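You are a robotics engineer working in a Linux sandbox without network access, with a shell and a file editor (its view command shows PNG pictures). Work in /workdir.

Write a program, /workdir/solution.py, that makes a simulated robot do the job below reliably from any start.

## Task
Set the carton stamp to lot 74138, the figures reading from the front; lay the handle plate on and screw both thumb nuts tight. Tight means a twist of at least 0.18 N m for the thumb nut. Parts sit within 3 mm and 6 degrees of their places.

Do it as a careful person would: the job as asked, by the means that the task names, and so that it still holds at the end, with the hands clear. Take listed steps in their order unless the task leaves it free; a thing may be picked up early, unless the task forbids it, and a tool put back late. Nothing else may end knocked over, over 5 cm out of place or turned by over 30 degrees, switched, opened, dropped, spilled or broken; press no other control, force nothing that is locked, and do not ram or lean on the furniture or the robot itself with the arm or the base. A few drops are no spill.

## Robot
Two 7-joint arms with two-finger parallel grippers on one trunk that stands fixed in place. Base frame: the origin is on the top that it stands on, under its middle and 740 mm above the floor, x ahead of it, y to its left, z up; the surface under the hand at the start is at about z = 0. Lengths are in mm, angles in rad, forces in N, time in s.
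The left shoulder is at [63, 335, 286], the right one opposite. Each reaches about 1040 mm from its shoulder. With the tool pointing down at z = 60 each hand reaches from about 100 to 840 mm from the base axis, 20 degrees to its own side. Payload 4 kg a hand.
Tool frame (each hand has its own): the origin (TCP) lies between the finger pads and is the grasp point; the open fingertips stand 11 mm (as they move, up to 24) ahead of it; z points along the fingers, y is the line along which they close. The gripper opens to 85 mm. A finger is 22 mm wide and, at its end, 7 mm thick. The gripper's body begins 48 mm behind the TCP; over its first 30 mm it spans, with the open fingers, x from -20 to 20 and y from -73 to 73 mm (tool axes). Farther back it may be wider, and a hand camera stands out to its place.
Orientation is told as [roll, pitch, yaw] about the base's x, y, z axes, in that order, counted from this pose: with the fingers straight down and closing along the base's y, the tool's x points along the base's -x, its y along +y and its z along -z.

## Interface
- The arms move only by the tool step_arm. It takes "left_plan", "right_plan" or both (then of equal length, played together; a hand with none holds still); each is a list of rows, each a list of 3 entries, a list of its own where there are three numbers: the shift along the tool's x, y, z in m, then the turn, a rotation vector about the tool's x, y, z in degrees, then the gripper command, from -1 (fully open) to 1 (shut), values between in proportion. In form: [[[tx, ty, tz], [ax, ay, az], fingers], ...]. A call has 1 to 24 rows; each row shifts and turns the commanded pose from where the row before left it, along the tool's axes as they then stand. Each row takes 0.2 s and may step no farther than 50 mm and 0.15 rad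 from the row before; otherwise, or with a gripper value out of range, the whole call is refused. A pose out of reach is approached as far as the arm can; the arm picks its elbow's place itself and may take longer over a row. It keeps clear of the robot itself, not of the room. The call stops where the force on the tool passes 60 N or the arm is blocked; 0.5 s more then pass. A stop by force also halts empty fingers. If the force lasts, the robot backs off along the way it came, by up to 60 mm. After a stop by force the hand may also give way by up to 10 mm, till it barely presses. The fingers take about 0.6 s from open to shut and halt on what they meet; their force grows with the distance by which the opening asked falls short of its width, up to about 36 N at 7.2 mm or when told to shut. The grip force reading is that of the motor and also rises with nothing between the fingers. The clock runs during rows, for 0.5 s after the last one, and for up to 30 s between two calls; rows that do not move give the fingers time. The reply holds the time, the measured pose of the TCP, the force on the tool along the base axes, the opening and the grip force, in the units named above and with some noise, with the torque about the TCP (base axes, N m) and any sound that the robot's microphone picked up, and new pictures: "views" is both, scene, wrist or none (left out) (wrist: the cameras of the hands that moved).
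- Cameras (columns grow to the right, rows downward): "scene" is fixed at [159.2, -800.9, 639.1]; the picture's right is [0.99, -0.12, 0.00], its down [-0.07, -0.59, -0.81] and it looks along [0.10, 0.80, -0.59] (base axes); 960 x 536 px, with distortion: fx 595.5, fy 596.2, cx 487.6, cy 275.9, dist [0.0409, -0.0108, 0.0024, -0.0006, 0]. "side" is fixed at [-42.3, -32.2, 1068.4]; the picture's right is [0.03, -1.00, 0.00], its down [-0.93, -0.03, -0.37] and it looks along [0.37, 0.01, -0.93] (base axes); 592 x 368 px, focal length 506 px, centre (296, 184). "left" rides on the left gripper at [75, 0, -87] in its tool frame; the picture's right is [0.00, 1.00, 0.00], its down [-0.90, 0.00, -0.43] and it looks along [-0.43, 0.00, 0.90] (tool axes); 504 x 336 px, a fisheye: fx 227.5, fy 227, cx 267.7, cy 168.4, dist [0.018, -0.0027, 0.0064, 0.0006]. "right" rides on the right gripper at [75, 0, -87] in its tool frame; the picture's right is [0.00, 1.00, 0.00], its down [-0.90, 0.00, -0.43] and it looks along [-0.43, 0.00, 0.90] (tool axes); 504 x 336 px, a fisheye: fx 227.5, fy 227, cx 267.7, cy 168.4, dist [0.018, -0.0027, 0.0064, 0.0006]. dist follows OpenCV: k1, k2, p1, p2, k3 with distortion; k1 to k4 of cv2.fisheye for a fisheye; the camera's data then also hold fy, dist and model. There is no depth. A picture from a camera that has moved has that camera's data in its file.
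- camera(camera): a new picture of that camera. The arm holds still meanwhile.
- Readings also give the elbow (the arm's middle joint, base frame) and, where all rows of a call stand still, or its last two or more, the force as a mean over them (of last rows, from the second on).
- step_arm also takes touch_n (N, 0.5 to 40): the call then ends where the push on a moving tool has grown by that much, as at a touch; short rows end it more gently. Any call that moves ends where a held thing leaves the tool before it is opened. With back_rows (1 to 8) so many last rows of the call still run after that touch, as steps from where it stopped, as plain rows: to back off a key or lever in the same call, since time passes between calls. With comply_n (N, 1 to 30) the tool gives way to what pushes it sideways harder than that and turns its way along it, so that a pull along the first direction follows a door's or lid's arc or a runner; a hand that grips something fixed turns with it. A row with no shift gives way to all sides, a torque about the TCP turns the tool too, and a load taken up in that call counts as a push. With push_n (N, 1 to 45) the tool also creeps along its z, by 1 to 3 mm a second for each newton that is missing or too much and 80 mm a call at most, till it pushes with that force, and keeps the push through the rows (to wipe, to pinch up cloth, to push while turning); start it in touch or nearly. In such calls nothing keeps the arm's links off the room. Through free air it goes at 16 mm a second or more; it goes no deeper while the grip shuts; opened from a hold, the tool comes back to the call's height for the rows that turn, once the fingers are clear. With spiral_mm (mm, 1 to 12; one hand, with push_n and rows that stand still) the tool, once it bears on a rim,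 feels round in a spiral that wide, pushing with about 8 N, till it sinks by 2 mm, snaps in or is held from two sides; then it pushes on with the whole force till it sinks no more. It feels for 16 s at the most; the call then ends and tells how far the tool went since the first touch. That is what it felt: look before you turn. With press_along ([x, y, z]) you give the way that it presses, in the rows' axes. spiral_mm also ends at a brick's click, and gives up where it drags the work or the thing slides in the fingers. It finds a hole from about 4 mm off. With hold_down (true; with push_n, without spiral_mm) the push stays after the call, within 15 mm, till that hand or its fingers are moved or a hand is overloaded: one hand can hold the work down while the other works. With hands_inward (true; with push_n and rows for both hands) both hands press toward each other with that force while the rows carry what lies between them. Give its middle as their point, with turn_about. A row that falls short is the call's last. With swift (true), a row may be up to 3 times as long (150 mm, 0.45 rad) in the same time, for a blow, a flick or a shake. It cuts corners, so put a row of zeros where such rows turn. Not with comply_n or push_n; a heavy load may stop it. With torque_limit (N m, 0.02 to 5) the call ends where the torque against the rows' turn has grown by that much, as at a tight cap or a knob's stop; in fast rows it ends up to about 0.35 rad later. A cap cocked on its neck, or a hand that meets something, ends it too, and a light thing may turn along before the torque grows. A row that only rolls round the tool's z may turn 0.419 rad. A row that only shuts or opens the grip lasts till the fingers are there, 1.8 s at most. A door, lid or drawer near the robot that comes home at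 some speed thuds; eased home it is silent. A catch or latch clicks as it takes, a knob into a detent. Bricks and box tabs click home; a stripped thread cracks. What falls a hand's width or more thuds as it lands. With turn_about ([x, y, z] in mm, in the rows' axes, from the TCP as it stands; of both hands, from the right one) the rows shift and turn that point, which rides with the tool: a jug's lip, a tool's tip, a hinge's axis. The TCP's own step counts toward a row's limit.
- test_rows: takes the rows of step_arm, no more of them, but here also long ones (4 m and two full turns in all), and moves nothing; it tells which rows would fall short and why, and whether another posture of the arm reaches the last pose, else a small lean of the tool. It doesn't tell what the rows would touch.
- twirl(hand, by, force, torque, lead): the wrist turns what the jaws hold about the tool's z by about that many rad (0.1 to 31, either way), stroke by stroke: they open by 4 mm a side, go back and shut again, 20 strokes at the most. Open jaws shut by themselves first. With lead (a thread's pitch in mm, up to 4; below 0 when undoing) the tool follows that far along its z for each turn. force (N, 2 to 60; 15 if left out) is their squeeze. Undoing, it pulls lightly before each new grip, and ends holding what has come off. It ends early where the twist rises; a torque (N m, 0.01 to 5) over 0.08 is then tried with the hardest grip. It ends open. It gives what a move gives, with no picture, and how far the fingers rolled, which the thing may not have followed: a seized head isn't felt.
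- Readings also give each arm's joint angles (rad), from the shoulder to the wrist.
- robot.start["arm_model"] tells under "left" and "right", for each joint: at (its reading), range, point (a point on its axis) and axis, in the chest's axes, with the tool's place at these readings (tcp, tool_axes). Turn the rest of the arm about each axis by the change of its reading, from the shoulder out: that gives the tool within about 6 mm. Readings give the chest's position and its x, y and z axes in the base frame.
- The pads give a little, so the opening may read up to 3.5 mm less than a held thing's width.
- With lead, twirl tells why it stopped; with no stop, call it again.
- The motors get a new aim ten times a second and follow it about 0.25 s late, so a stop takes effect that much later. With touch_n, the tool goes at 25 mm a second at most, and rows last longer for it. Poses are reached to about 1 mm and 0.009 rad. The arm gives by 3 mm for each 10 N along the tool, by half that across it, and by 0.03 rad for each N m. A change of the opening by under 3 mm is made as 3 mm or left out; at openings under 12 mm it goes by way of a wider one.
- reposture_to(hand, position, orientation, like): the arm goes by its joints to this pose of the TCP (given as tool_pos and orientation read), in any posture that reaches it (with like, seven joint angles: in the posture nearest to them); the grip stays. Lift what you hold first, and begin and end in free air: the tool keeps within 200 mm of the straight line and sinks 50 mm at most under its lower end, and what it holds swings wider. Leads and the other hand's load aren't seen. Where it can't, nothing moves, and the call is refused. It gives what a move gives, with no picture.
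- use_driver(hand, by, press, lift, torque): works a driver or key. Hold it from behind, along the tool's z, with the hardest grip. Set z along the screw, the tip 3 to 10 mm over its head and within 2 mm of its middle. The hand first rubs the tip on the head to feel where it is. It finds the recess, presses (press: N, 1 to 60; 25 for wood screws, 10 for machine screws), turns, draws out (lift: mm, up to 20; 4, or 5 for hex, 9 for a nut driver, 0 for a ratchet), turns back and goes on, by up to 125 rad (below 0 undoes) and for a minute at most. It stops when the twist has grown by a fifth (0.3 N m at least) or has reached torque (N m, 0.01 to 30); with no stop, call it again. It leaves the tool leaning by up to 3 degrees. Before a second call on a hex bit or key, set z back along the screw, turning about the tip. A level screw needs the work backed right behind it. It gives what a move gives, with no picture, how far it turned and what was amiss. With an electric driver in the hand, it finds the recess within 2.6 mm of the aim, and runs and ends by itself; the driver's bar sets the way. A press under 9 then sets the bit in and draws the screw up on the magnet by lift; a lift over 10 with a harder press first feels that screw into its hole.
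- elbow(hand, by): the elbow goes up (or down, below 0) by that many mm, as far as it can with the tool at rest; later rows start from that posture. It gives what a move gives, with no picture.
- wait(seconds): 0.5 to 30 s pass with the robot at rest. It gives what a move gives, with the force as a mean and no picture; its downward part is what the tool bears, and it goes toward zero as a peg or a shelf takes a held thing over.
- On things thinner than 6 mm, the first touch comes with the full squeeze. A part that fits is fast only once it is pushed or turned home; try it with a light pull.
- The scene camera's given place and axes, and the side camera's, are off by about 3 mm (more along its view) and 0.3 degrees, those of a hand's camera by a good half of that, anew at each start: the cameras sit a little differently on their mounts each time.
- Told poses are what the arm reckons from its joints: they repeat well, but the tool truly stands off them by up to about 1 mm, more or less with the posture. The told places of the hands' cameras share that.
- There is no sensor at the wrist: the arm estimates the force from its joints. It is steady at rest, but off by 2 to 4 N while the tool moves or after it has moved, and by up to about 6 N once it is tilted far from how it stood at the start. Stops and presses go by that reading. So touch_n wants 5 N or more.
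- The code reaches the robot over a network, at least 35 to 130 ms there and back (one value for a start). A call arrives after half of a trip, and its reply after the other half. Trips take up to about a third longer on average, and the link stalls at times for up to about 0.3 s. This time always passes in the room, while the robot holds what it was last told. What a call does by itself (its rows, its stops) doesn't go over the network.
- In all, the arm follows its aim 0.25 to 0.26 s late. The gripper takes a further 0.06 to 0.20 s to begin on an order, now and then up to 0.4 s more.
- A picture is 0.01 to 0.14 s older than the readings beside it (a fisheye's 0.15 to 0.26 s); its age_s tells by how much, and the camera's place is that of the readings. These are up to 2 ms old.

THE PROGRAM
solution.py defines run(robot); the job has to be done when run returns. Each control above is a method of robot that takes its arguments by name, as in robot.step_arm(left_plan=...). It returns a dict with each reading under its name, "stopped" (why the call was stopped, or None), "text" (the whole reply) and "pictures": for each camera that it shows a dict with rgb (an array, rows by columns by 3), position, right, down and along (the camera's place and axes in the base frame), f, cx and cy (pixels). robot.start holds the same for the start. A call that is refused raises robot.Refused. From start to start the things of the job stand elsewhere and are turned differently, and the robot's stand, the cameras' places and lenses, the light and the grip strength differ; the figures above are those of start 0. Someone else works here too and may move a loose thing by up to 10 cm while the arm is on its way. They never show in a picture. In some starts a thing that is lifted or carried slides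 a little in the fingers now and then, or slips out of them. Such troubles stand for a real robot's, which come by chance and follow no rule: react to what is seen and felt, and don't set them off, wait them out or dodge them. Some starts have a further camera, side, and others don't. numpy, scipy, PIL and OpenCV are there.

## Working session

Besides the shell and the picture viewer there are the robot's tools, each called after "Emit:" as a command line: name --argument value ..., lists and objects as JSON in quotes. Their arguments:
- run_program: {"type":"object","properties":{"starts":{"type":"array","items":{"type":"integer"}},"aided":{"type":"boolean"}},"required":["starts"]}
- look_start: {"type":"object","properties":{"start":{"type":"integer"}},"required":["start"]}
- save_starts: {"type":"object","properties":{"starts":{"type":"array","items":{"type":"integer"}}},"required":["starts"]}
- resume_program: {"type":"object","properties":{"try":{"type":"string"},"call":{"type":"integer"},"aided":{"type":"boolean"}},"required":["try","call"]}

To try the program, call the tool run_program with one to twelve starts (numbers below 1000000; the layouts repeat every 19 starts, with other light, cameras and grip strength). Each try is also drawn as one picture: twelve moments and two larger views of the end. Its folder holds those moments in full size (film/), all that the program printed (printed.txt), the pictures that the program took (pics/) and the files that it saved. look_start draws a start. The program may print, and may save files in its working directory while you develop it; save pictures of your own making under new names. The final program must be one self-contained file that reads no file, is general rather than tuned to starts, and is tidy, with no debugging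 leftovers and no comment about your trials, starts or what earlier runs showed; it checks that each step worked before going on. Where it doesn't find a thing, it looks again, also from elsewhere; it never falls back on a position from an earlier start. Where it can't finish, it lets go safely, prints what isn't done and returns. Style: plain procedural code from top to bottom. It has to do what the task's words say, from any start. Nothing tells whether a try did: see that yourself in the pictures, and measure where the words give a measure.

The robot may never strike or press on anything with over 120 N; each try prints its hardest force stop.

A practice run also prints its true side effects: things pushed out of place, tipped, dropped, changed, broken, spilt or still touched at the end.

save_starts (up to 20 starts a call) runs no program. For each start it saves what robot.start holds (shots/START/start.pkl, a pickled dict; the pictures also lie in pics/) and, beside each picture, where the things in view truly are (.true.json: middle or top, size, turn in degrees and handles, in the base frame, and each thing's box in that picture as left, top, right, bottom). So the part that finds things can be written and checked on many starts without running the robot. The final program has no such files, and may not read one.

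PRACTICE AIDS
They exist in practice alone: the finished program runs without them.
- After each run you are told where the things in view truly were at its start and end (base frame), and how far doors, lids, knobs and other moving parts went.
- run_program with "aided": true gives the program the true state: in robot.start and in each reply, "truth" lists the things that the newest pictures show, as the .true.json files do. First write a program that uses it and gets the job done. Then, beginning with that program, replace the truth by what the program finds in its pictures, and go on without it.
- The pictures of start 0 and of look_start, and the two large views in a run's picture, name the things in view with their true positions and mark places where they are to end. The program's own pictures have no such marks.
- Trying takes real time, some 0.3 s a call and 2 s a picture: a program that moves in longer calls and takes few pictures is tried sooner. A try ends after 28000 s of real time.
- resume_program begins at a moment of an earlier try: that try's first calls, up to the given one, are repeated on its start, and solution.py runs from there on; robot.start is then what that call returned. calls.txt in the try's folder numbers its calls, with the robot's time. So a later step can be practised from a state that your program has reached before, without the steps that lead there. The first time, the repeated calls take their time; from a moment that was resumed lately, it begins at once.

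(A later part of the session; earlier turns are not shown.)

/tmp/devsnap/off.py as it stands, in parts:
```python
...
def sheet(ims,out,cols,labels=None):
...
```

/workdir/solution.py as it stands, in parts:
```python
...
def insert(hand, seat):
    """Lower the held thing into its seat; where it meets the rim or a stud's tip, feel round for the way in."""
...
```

Emit:
run_program --starts '[2018,2019,2020,2021,2022,2023]' --aided false

```text
start 2018: the program ran to its end; ended at 1311 s after 677 calls; force stops 0; side effects: none; picture: runs/033_start2018/film.png
truly, at the start (base frame, mm): figure seven type middle [268.0, 260.0, 31.0], turned -90.0 degrees; figure four type middle [268.0, 210.0, 31.0], turned -90.0 degrees; figure one type middle [143.0, 312.0, 13.0], turned -75.0 degrees; figure three type middle [328.0, 152.0, 10.0], turned 70.0 degrees; figure eight type middle [203.0, 113.0, 20.0], turned 90.0 degrees; handle plate middle [331.0, -442.0, 17.0], turned 58.0 degrees; thumb nut middle [219.0, -253.0, 16.0], turned 78.0 degrees; thumb nut middle [182.0, -378.0, 16.0], turned 21.0 degrees; stamp leaflet middle [496.0, -84.0, 133.0], turned -97.0 degrees; type holder middle [248.0, -20.0, 41.0], turned -90.0 degrees; setting cradle middle [248.0, -20.0, 12.0], turned -90.0 degrees; figure two type middle [268.0, 160.0, 31.0], turned -90.0 degrees; figure zero type middle [268.0, 310.0, 31.0], turned -90.0 degrees; type rack middle [233.0, 235.0, 11.0], turned -90.0 degrees; stamp parts board middle [248.0, -313.0, 9.0], turned -88.0 degrees; figure five type middle [198.0, 260.0, 31.0], turned -90.0 degrees
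truly, at the end (base frame, mm): figure seven type middle [249.0, 23.0, 26.0], turned -91.0 degrees; figure four type middle [248.0, 2.0, 26.0], turned -91.0 degrees; figure one type middle [248.0, -19.0, 26.0], turned -90.0 degrees; figure three type middle [248.0, -40.0, 26.0], turned -90.0 degrees; figure eight type middle [248.0, -61.0, 26.0], turned -91.0 degrees; handle plate middle [248.0, -19.0, 78.0], turned 90.0 degrees; thumb nut middle [249.0, 61.0, 61.0], turned -1.0 degrees; thumb nut middle [248.0, -99.0, 61.0], turned -17.0 degrees
The stamp is set to lot 74138, with the plate on and both nuts tight.

start 2019: the program ran to its end; ended at 1457 s after 761 calls; force stops 0; side effects: none; picture: runs/033_start2019/film.png
truly, at the start (base frame, mm): figure seven type middle [318.0, 210.0, 31.0], turned -90.0 degrees; figure four type middle [360.0, 106.0, 20.0], turned 6.0 degrees; figure one type middle [234.0, 355.0, 13.0], turned -11.0 degrees; figure three type middle [388.0, 130.0, 13.0], turned -79.0 degrees; figure eight type middle [152.0, 119.0, 10.0], turned 168.0 degrees; handle plate middle [328.0, -382.0, 48.0], turned 109.0 degrees; thumb nut middle [246.0, -313.0, 16.0], turned -59.0 degrees; thumb nut middle [255.0, -372.0, 16.0], turned -172.0 degrees; stamp leaflet middle [513.0, 61.0, 133.0], turned -95.0 degrees; figure zero type middle [318.0, 260.0, 31.0], turned -90.0 degrees; type holder middle [298.0, -70.0, 41.0], turned -90.0 degrees; setting cradle middle [298.0, -70.0, 12.0], turned -90.0 degrees; figure two type middle [318.0, 110.0, 31.0], turned -90.0 degrees; figure five type middle [248.0, 210.0, 31.0], turned -90.0 degrees; type rack middle [283.0, 185.0, 11.0], turned -90.0 degrees; stamp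 parts board middle [287.0, -310.0, 9.0], turned -90.0 degrees
truly, at the end (base frame, mm): figure seven type middle [299.0, -28.0, 27.0], turned -90.0 degrees; figure four type middle [298.0, -48.0, 27.0], turned -90.0 degrees; figure one type middle [298.0, -69.0, 27.0], turned -90.0 degrees; figure three type middle [298.0, -91.0, 26.0], turned -90.0 degrees; figure eight type middle [298.0, -112.0, 26.0], turned -90.0 degrees; handle plate middle [299.0, -70.0, 78.0], turned 90.0 degrees; thumb nut middle [299.0, 10.0, 62.0], turned -53.0 degrees; thumb nut middle [297.0, -150.0, 61.0], turned 135.0 degrees
the type is no longer where it was
The stamp is set to lot 74138, with the plate on and both nuts tight.

start 2020: the program ran to its end; ended at 1706 s after 839 calls; force stops 0; side effects: none; picture: runs/033_start2020/film.png
truly, at the start (base frame, mm): figure seven type middle [478.0, 196.0, 20.0], turned -77.0 degrees; figure four type middle [461.0, 150.0, 10.0], turned 76.0 degrees; figure one type middle [298.0, 260.0, 31.0], turned -90.0 degrees; figure three type middle [223.0, 270.0, 10.0], turned -34.0 degrees; figure eight type middle [298.0, 110.0, 31.0], turned -90.0 degrees; handle plate middle [255.0, -480.0, 15.0], turned -179.0 degrees; thumb nut middle [333.0, -362.0, 16.0], turned -145.0 degrees; thumb nut middle [294.0, -237.0, 16.0], turned -171.0 degrees; figure zero type middle [368.0, 260.0, 31.0], turned -90.0 degrees; stamp leaflet middle [589.0, -54.0, 133.0], turned -85.0 degrees; figure five type middle [298.0, 210.0, 31.0], turned -90.0 degrees; type holder middle [348.0, -70.0, 41.0], turned -90.0 degrees; type rack middle [333.0, 185.0, 11.0], turned -90.0 degrees; figure two type middle [368.0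, 110.0, 31.0], turned -90.0 degrees; setting cradle middle [348.0, -70.0, 12.0], turned -90.0 degrees; stamp parts board middle [338.0, -321.0, 9.0], turned -91.0 degrees
truly, at the end (base frame, mm): figure seven type middle [348.0, -27.0, 27.0], turned -90.0 degrees; figure four type middle [348.0, -48.0, 27.0], turned -90.0 degrees; figure one type middle [348.0, -69.0, 27.0], turned -90.0 degrees; figure three type middle [348.0, -91.0, 26.0], turned -90.0 degrees; figure eight type middle [348.0, -112.0, 26.0], turned -90.0 degrees; handle plate middle [349.0, -70.0, 78.0], turned 90.0 degrees; thumb nut middle [348.0, -149.0, 61.0], turned 152.0 degrees; thumb nut middle [348.0, 11.0, 62.0], turned -174.0 degrees
The stamp is set to lot 74138, with the plate on and both nuts tight.

start 2021: the program ran to its end; ended at 1391 s after 666 calls; force stops 0; side effects: none; picture: runs/033_start2021/film.png
truly, at the start (base frame, mm): figure seven type middle [368.0, 310.0, 31.0], turned -90.0 degrees; figure four type middle [481.0, 255.0, 20.0], turned -90.0 degrees; figure one type middle [298.0, 360.0, 31.0], turned -90.0 degrees; figure three type middle [208.0, 243.0, 10.0], turned -164.0 degrees; figure eight type middle [208.0, 162.0, 10.0], turned -171.0 degrees; handle plate middle [406.0, -255.0, 50.0], turned -89.0 degrees; thumb nut middle [297.0, -188.0, 16.0], turned 91.0 degrees; thumb nut middle [249.0, -318.0, 8.0], turned 101.0 degrees; type holder middle [348.0, 30.0, 41.0], turned -90.0 degrees; figure zero type middle [368.0, 360.0, 31.0], turned -90.0 degrees; setting cradle middle [348.0, 30.0, 12.0], turned -90.0 degrees; stamp leaflet middle [581.0, 32.0, 133.0], turned -85.0 degrees; figure five type middle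 [298.0, 310.0, 31.0], turned -90.0 degrees; figure two type middle [368.0, 210.0, 31.0], turned -90.0 degrees; type rack middle [333.0, 285.0, 11.0], turned -90.0 degrees; stamp parts board middle [371.0, -255.0, 9.0], turned -89.0 degrees
truly, at the end (base frame, mm): figure seven type middle [347.0, 73.0, 26.0], turned -90.0 degrees; figure four type middle [348.0, 52.0, 26.0], turned -90.0 degrees; figure one type middle [348.0, 30.0, 26.0], turned -89.0 degrees; figure three type middle [348.0, 9.0, 26.0], turned -90.0 degrees; figure eight type middle [347.0, -12.0, 26.0], turned -90.0 degrees; handle plate middle [348.0, 30.0, 78.0], turned -90.0 degrees; thumb nut middle [348.0, 110.0, 61.0], turned 13.0 degrees; thumb nut middle [348.0, -50.0, 61.0], turned 101.0 degrees
The stamp is set to lot 74138, with the plate on and both nuts tight.

start 2022: the program ran to its end; ended at 1184 s after 551 calls; force stops 0; side effects: none; picture: runs/033_start2022/film.png
truly, at the start (base frame, mm): figure seven type middle [369.0, 213.0, 31.0], turned -88.0 degrees; figure four type middle [371.0, 163.0, 31.0], turned -88.0 degrees; figure one type middle [293.0, 336.0, 10.0], turned 85.0 degrees; figure three type middle [301.0, 161.0, 31.0], turned -88.0 degrees; figure eight type middle [302.0, 111.0, 31.0], turned -88.0 degrees; handle plate middle [287.0, -409.0, 40.0], turned 162.0 degrees; thumb nut middle [328.0, -279.0, 16.0], turned 88.0 degrees; thumb nut middle [420.0, -272.0, 16.0], turned 71.0 degrees; figure zero type middle [368.0, 263.0, 31.0], turned -88.0 degrees; figure two type middle [372.0, 113.0, 31.0], turned -88.0 degrees; figure five type middle [299.0, 211.0, 31.0], turned -88.0 degrees; stamp leaflet middle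 [616.0, -97.0, 133.0], turned -94.0 degrees; type rack middle [335.0, 187.0, 11.0], turned -88.0 degrees; type holder middle [348.0, -70.0, 41.0], turned -90.0 degrees; setting cradle middle [348.0, -70.0, 12.0], turned -90.0 degrees; stamp parts board middle [332.0, -346.0, 9.0], turned -105.0 degrees
truly, at the end (base frame, mm): figure seven type middle [347.0, -28.0, 26.0], turned -90.0 degrees; figure four type middle [348.0, -49.0, 26.0], turned -90.0 degrees; figure one type middle [348.0, -71.0, 26.0], turned -90.0 degrees; figure three type middle [348.0, -92.0, 26.0], turned -90.0 degrees; figure eight type middle [348.0, -113.0, 26.0], turned -90.0 degrees; handle plate middle [347.0, -70.0, 78.0], turned 90.0 degrees; thumb nut middle [348.0, -150.0, 61.0], turned 84.0 degrees; thumb nut middle [348.0, 10.0, 61.0], turned -39.0 degrees
The stamp is set to lot 74138, with the plate on and both nuts tight.

start 2023: the program ran to its end; ended at 1177 s after 579 calls; force stops 0; side effects: none; picture: runs/033_start2023/film.png
truly, at the start (base frame, mm): figure seven type middle [204.0, 302.0, 13.0], turned 1.0 degrees; figure four type middle [412.0, 246.0, 13.0], turned -86.0 degrees; figure one type middle [245.0, 309.0, 31.0], turned -88.0 degrees; figure three type middle [248.0, 209.0, 31.0], turned -88.0 degrees; figure eight type middle [249.0, 159.0, 31.0], turned -88.0 degrees; handle plate middle [332.0, -353.0, 50.0], turned 86.0 degrees; thumb nut middle [257.0, -253.0, 16.0], turned -92.0 degrees; thumb nut middle [365.0, -208.0, 16.0], turned 3.0 degrees; stamp leaflet middle [550.0, -97.0, 133.0], turned -81.0 degrees; type holder middle [298.0, -20.0, 41.0], turned -90.0 degrees; setting cradle middle [298.0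, -20.0, 12.0], turned -90.0 degrees; figure two type middle [319.0, 162.0, 31.0], turned -88.0 degrees; figure zero type middle [315.0, 312.0, 31.0], turned -88.0 degrees; stamp parts board middle [307.0, -311.0, 9.0], turned -85.0 degrees; type rack middle [282.0, 235.0, 11.0], turned -88.0 degrees; figure five type middle [246.0, 259.0, 31.0], turned -88.0 degrees
truly, at the end (base frame, mm): figure seven type middle [298.0, 23.0, 27.0], turned -91.0 degrees; figure four type middle [298.0, 2.0, 27.0], turned -90.0 degrees; figure one type middle [298.0, -19.0, 27.0], turned -91.0 degrees; figure three type middle [298.0, -40.0, 26.0], turned -90.0 degrees; figure eight type middle [298.0, -62.0, 26.0], turned -90.0 degrees; handle plate middle [298.0, -19.0, 78.0], turned 89.0 degrees; thumb nut middle [299.0, 60.0, 62.0], turned -88.0 degrees; thumb nut middle [298.0, -100.0, 61.0], turned -53.0 degrees
no hand can take the type where it lies
The stamp is set to lot 74138, with the plate on and both nuts tight.
```

```bash
cd /workdir && cmp solution.py final_v3.py && cmp solution.py runs/033_start2018/solution.py && echo same; ls runs | tail -8
```

```text
same
030_start2017
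032_start2014
033_start2018
033_start2019
033_start2020
033_start2021
033_start2022
033_start2023
```

Emit:
run_program --starts '[2024,2025,2027,2030,2033,2034]' --aided false

```text
start 2024: the program ran to its end; ended at 1651 s after 674 calls; force stops 0; side effects: none; picture: runs/034_start2024/film.png
truly, at the start (base frame, mm): figure seven type middle [278.0, -37.0, 20.0], turned 90.0 degrees; figure four type middle [113.0, 135.0, 13.0], turned 81.0 degrees; figure one type middle [255.0, 205.0, 20.0], turned 68.0 degrees; figure three type middle [198.0, 60.0, 31.0], turned -90.0 degrees; figure eight type middle [198.0, 10.0, 31.0], turned -90.0 degrees; handle plate middle [300.0, -489.0, 40.0], turned -124.0 degrees; thumb nut middle [345.0, -302.0, 8.0], turned -144.0 degrees; thumb nut middle [146.0, -528.0, 8.0], turned -108.0 degrees; stamp leaflet middle [507.0, -167.0, 133.0], turned -94.0 degrees; figure zero type middle [268.0, 160.0, 31.0], turned -90.0 degrees; figure two type middle [268.0, 10.0, 31.0], turned -90.0 degrees; type holder middle [248.0, -170.0, 41.0], turned -90.0 degrees; figure five type middle [198.0, 110.0, 31.0], turned -90.0 degrees; setting cradle middle [248.0, -170.0, 12.0], turned -90.0 degrees; type rack middle [233.0, 85.0, 11.0], turned -90.0 degrees; stamp parts board middle [229.0, -420.0, 9.0], turned -86.0 degrees
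truly, at the end (base frame, mm): figure seven type middle [247.0, -127.0, 26.0], turned -91.0 degrees; figure four type middle [247.0, -149.0, 26.0], turned -91.0 degrees; figure one type middle [247.0, -169.0, 26.0], turned -90.0 degrees; figure three type middle [247.0, -191.0, 26.0], turned -90.0 degrees; figure eight type middle [246.0, -212.0, 26.0], turned -90.0 degrees; handle plate middle [247.0, -169.0, 78.0], turned -90.0 degrees; thumb nut middle [247.0, -90.0, 61.0], turned 123.0 degrees; thumb nut middle [246.0, -250.0, 61.0], turned -133.0 degrees
the right hand did not get where it was sent (stopped in row 3 (right hand): the held thing left the tool; the commanded pose is now the measured one)
the fingers did not close on the nut
The stamp is set to lot 74138, with the plate on and both nuts tight.

start 2025: the program ran to its end; ended at 1087 s after 575 calls; force stops 0; side effects: none; picture: runs/034_start2025/film.png
truly, at the start (base frame, mm): figure seven type middle [318.0, 310.0, 31.0], turned -90.0 degrees; figure four type middle [318.0, 260.0, 31.0], turned -90.0 degrees; figure one type middle [248.0, 360.0, 31.0], turned -90.0 degrees; figure three type middle [248.0, 260.0, 31.0], turned -90.0 degrees; figure eight type middle [248.0, 210.0, 31.0], turned -90.0 degrees; handle plate middle [345.0, -217.0, 23.0], turned -1.0 degrees; thumb nut middle [272.0, -318.0, 16.0], turned 55.0 degrees; thumb nut middle [374.0, -157.0, 9.0], turned -44.0 degrees; figure zero type middle [318.0, 360.0, 31.0], turned -90.0 degrees; type holder middle [298.0, 30.0, 41.0], turned -90.0 degrees; stamp leaflet middle [551.0, 111.0, 133.0], turned -91.0 degrees; setting cradle middle [298.0, 30.0, 12.0], turned -90.0 degrees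; figure five type middle [248.0, 310.0, 31.0], turned -90.0 degrees; type rack middle [283.0, 285.0, 11.0], turned -90.0 degrees; figure two type middle [318.0, 210.0, 31.0], turned -90.0 degrees; stamp parts board middle [288.0, -225.0, 9.0], turned -90.0 degrees
truly, at the end (base frame, mm): figure seven type middle [298.0, 72.0, 26.0], turned -90.0 degrees; figure four type middle [298.0, 52.0, 26.0], turned -91.0 degrees; figure one type middle [298.0, 31.0, 26.0], turned -90.0 degrees; figure three type middle [298.0, 9.0, 26.0], turned -90.0 degrees; figure eight type middle [298.0, -12.0, 26.0], turned -90.0 degrees; handle plate middle [298.0, 31.0, 78.0], turned 89.0 degrees; thumb nut middle [299.0, 110.0, 61.0], turned -28.0 degrees; thumb nut middle [297.0, -50.0, 61.0], turned -50.0 degrees
The stamp is set to lot 74138, with the plate on and both nuts tight.

start 2027: the program ran to its end; ended at 1216 s after 643 calls; force stops 0; side effects: none; picture: runs/034_start2027/film.png
truly, at the start (base frame, mm): figure seven type middle [318.0, 310.0, 31.0], turned -90.0 degrees; figure four type middle [318.0, 260.0, 31.0], turned -90.0 degrees; figure one type middle [191.0, 393.0, 10.0], turned 169.0 degrees; figure three type middle [248.0, 260.0, 31.0], turned -90.0 degrees; figure eight type middle [169.0, 182.0, 10.0], turned 170.0 degrees; handle plate middle [338.0, -341.0, 48.0], turned -110.0 degrees; thumb nut middle [262.0, -232.0, 16.0], turned -102.0 degrees; thumb nut middle [241.0, -279.0, 16.0], turned -156.0 degrees; stamp leaflet middle [552.0, 91.0, 133.0], turned -88.0 degrees; type holder middle [298.0, 30.0, 41.0], turned -90.0 degrees; setting cradle middle [298.0, 30.0, 12.0], turned -90.0 degrees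; figure two type middle [318.0, 210.0, 31.0], turned -90.0 degrees; figure zero type middle [318.0, 360.0, 31.0], turned -90.0 degrees; figure five type middle [248.0, 310.0, 31.0], turned -90.0 degrees; type rack middle [283.0, 285.0, 11.0], turned -90.0 degrees; stamp parts board middle [309.0, -261.0, 9.0], turned -99.0 degrees
truly, at the end (base frame, mm): figure seven type middle [298.0, 72.0, 27.0], turned -90.0 degrees; figure four type middle [298.0, 51.0, 27.0], turned -90.0 degrees; figure one type middle [298.0, 30.0, 27.0], turned -90.0 degrees; figure three type middle [298.0, 9.0, 26.0], turned -90.0 degrees; figure eight type middle [299.0, -12.0, 26.0], turned -90.0 degrees; handle plate middle [299.0, 30.0, 78.0], turned -90.0 degrees; thumb nut middle [297.0, -50.0, 61.0], turned -149.0 degrees; thumb nut middle [298.0, 110.0, 62.0], turned -163.0 degrees
the right hand did not get where it was sent (stopped in row 6 (right hand): the held thing left the tool; the commanded pose is now the measured one)
The stamp is set to lot 74138, with the plate on and both nuts tight.

start 2030: the program ran to its end; ended at 1089 s after 573 calls; force stops 0; side effects: none; picture: runs/034_start2030/film.png
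truly, at the start (base frame, mm): figure seven type middle [268.0, 260.0, 31.0], turned -90.0 degrees; figure four type middle [353.0, 191.0, 10.0], turned 174.0 degrees; figure one type middle [198.0, 310.0, 31.0], turned -90.0 degrees; figure three type middle [198.0, 210.0, 31.0], turned -90.0 degrees; figure eight type middle [198.0, 160.0, 31.0], turned -90.0 degrees; handle plate middle [280.0, -265.0, 50.0], turned -81.0 degrees; thumb nut middle [186.0, -271.0, 16.0], turned 26.0 degrees; thumb nut middle [206.0, -349.0, 16.0], turned -42.0 degrees; stamp leaflet middle [505.0, 57.0, 133.0], turned -94.0 degrees; type holder middle [248.0, -20.0, 41.0], turned -90.0 degrees; figure two type middle [268.0, 160.0, 31.0], turned -90.0 degrees; setting cradle middle [248.0, -20.0, 12.0], turned -90.0 degrees; figure zero type middle [268.0, 310.0, 31.0], turned -90.0 degrees; figure five type middle [198.0, 260.0, 31.0], turned -90.0 degrees; type rack middle [233.0, 235.0, 11.0], turned -90.0 degrees
truly, at the end (base frame, mm): figure seven type middle [248.0, 23.0, 26.0], turned -91.0 degrees; figure four type middle [248.0, 2.0, 26.0], turned -90.0 degrees; figure one type middle [248.0, -19.0, 26.0], turned -91.0 degrees; figure three type middle [248.0, -41.0, 26.0], turned -90.0 degrees; figure eight type middle [248.0, -62.0, 26.0], turned -90.0 degrees; handle plate middle [248.0, -19.0, 78.0], turned -90.0 degrees; thumb nut middle [248.0, 60.0, 61.0], turned -55.0 degrees; thumb nut middle [247.0, -100.0, 61.0], turned -44.0 degrees
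The stamp is set to lot 74138, with the plate on and both nuts tight.

start 2033: the program ran to its end; ended at 1465 s after 782 calls; force stops 0; side effects: none; picture: runs/034_start2033/film.png
truly, at the start (base frame, mm): figure seven type middle [452.0, 289.0, 10.0], turned 23.0 degrees; figure four type middle [372.0, 218.0, 31.0], turned -78.0 degrees; figure one type middle [310.0, 402.0, 13.0], turned 21.0 degrees; figure three type middle [217.0, 259.0, 10.0], turned 177.0 degrees; figure eight type middle [314.0, 154.0, 31.0], turned -78.0 degrees; handle plate middle [275.0, -249.0, 43.0], turned 172.0 degrees; thumb nut middle [279.0, -382.0, 11.0], turned -65.0 degrees; thumb nut middle [396.0, -166.0, 12.0], turned -125.0 degrees; stamp leaflet middle [575.0, -35.0, 133.0], turned -85.0 degrees; type holder middle [348.0, -20.0, 41.0], turned -90.0 degrees; setting cradle middle [348.0, -20.0, 12.0], turned -90.0 degrees; figure zero type middle [352.0, 316.0, 31.0], turned -78.0 degrees; figure two type middle [383.0, 169.0, 31.0], turned -78.0 degrees; figure five type middle [293.0, 252.0, 31.0], turned -78.0 degrees; type rack middle [333.0, 235.0, 11.0], turned -78.0 degrees; stamp parts board middle [342.0, -274.0, 9.0], turned -95.0 degrees
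truly, at the end (base frame, mm): figure seven type middle [348.0, 23.0, 26.0], turned -90.0 degrees; figure four type middle [348.0, 1.0, 26.0], turned -90.0 degrees; figure one type middle [348.0, -20.0, 26.0], turned -90.0 degrees; figure three type middle [348.0, -41.0, 26.0], turned -90.0 degrees; figure eight type middle [348.0, -62.0, 26.0], turned -90.0 degrees; handle plate middle [347.0, -20.0, 78.0], turned 90.0 degrees; thumb nut middle [348.0, 60.0, 61.0], turned 18.0 degrees; thumb nut middle [347.0, -100.0, 61.0], turned -119.0 degrees
the left hand cannot bring the type where it is wanted
the right hand did not get where it was sent (stopped in row 8 (right hand): the held thing left the tool; the commanded pose is now the measured one)
The stamp is set to lot 74138, with the plate on and both nuts tight.

start 2034: the program ran to its end; ended at 1685 s after 778 calls; force stops 0; side effects: none; picture: runs/034_start2034/film.png
truly, at the start (base frame, mm): figure seven type middle [332.0, 325.0, 10.0], turned 65.0 degrees; figure four type middle [318.0, 160.0, 31.0], turned -90.0 degrees; figure one type middle [134.0, 154.0, 20.0], turned -100.0 degrees; figure three type middle [374.0, 178.0, 10.0], turned 129.0 degrees; figure eight type middle [248.0, 110.0, 31.0], turned -90.0 degrees; handle plate middle [252.0, -410.0, 40.0], turned 161.0 degrees; thumb nut middle [361.0, -306.0, 16.0], turned 115.0 degrees; thumb nut middle [226.0, -278.0, 16.0], turned -74.0 degrees; stamp leaflet middle [509.0, -136.0, 133.0], turned -89.0 degrees; figure zero type middle [318.0, 260.0, 31.0], turned -90.0 degrees; type holder middle [298.0, -70.0, 41.0], turned -90.0 degrees; setting cradle middle [298.0, -70.0, 12.0], turned -90.0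 degrees; figure five type middle [248.0, 210.0, 31.0], turned -90.0 degrees; stamp parts board middle [293.0, -323.0, 9.0], turned -102.0 degrees; figure two type middle [318.0, 110.0, 31.0], turned -90.0 degrees; type rack middle [283.0, 185.0, 11.0], turned -90.0 degrees
truly, at the end (base frame, mm): figure seven type middle [298.0, -28.0, 26.0], turned -91.0 degrees; figure four type middle [298.0, -50.0, 26.0], turned -91.0 degrees; figure one type middle [297.0, -70.0, 26.0], turned -91.0 degrees; figure three type middle [297.0, -91.0, 26.0], turned -91.0 degrees; figure eight type middle [297.0, -113.0, 26.0], turned -91.0 degrees; handle plate middle [297.0, -70.0, 78.0], turned -91.0 degrees; thumb nut middle [297.0, -150.0, 61.0], turned 126.0 degrees; thumb nut middle [299.0, 10.0, 61.0], turned -173.0 degrees
the right hand did not get where it was sent (stopped in row 19 (right hand): the held thing left the tool; the commanded pose is now the measured one)
the right hand did not get where it was sent (stopped in row 11 (right hand): the held thing left the tool; the commanded pose is now the measured one)
The stamp is set to lot 74138, with the plate on and both nuts tight.
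```

```bash
cd /workdir && cmp solution.py final_v3.py && cmp solution.py runs/034_start2024/solution.py && echo same && python - <<'E'
import sys,glob,json,re; sys.path.insert(0,'dev')
from off import *
from PIL import Image
ims,labs=[],[]
for d in sorted(glob.glob('runs/03[34]_start*')):
    fs=sorted(glob.glob(d+'/pics/*.png'),key=lambda f:int(os.path.basename(f).split('_')[0]))
    im=np.array(Image.open(fs[-1]).convert('RGB'))
    ims.append(255*(im/255.)**0.7); labs.append(d[-4:])
sheet(ims,'/tmp/ends.png',4,labs)
E
cat runs/034_start2034/printed.txt | cut -c1-200
```

```text
same
the right hand did not get where it was sent (stopped in row 19 (right hand): the held thing left the tool; the commanded pose is now the measured one)
the right hand did not get where it was sent (stopped in row 11 (right hand): the held thing left the tool; the commanded pose is now the measured one)
The stamp is set to lot 74138, with the plate on and both nuts tight.
```

View /tmp/ends.png

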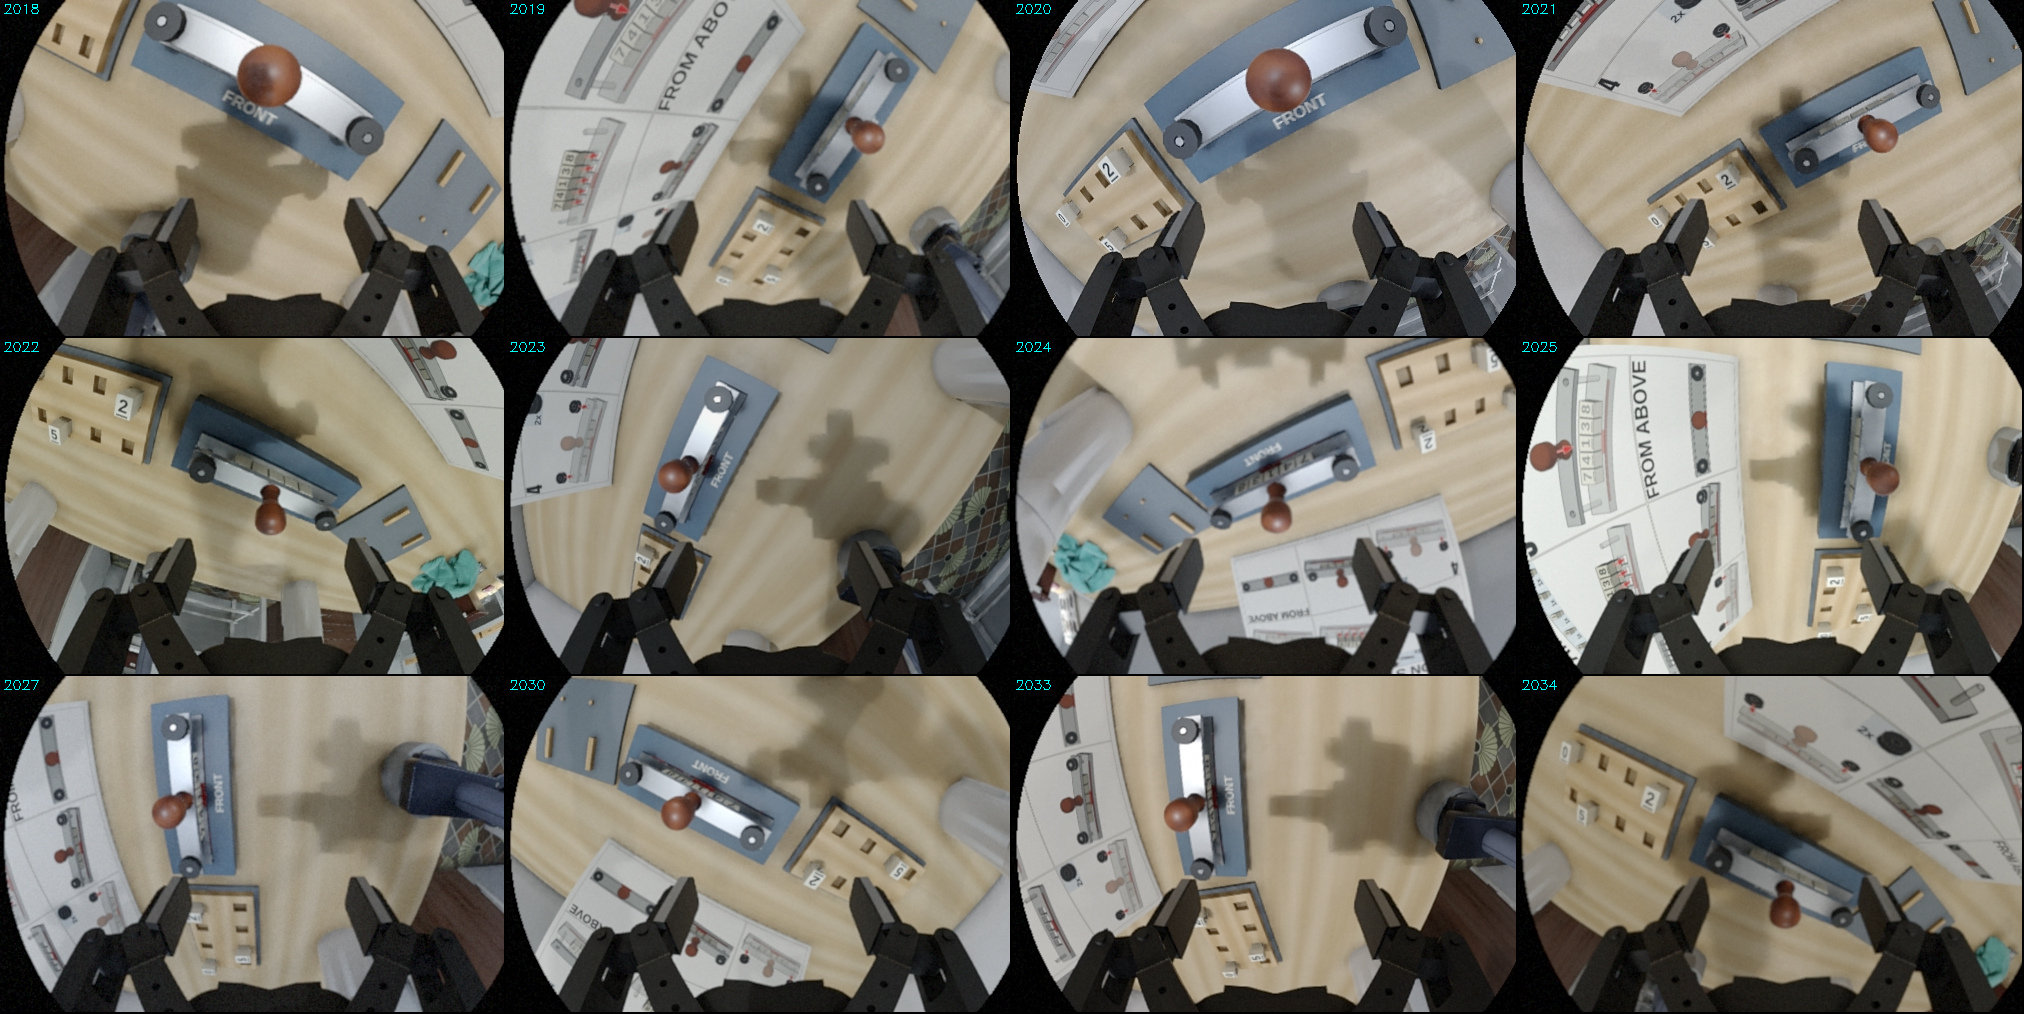

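View /workdir/runs/034_start2034/film.png

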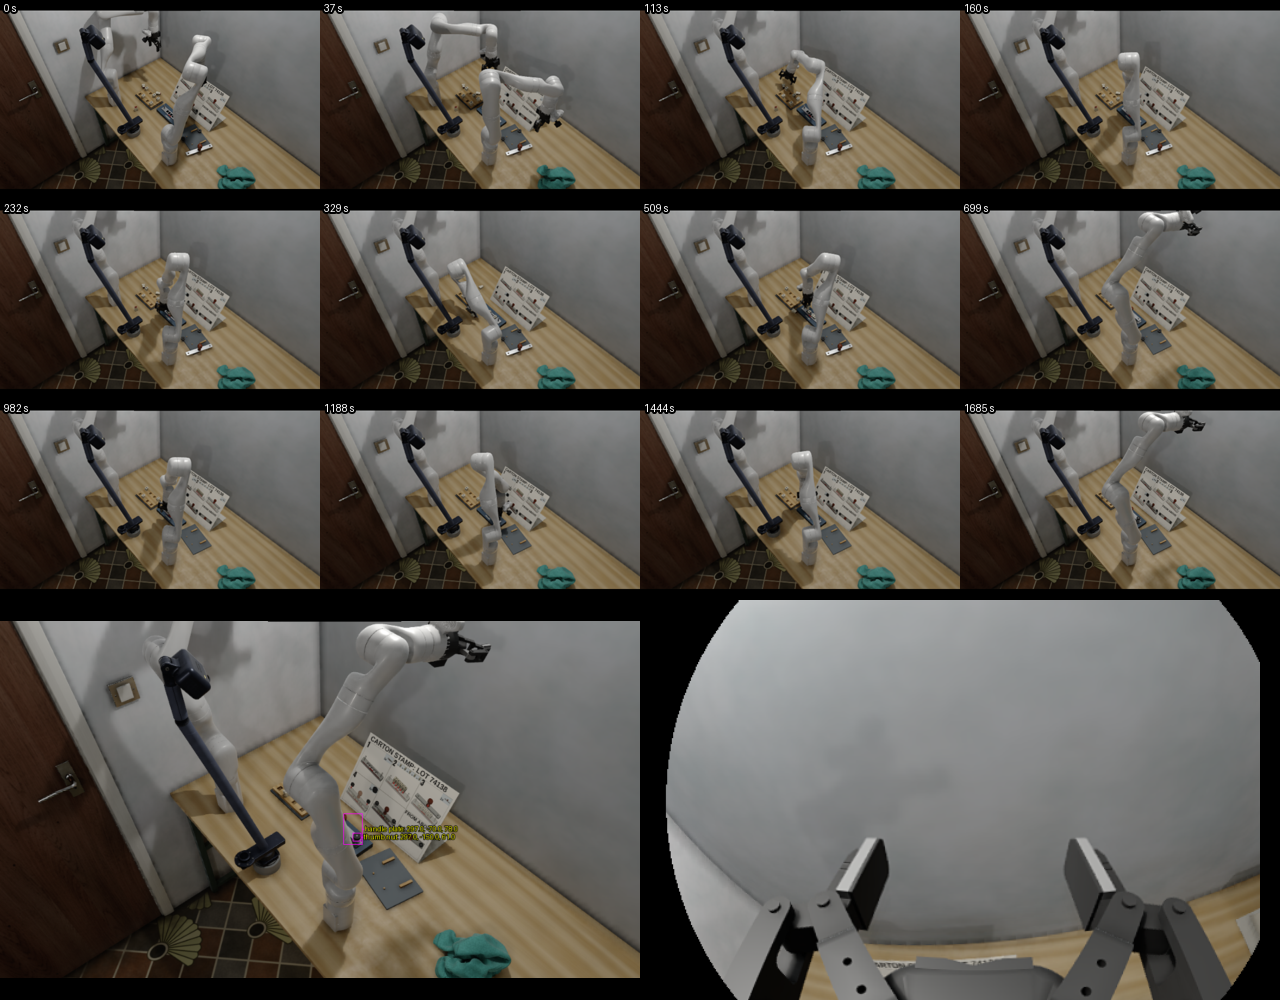

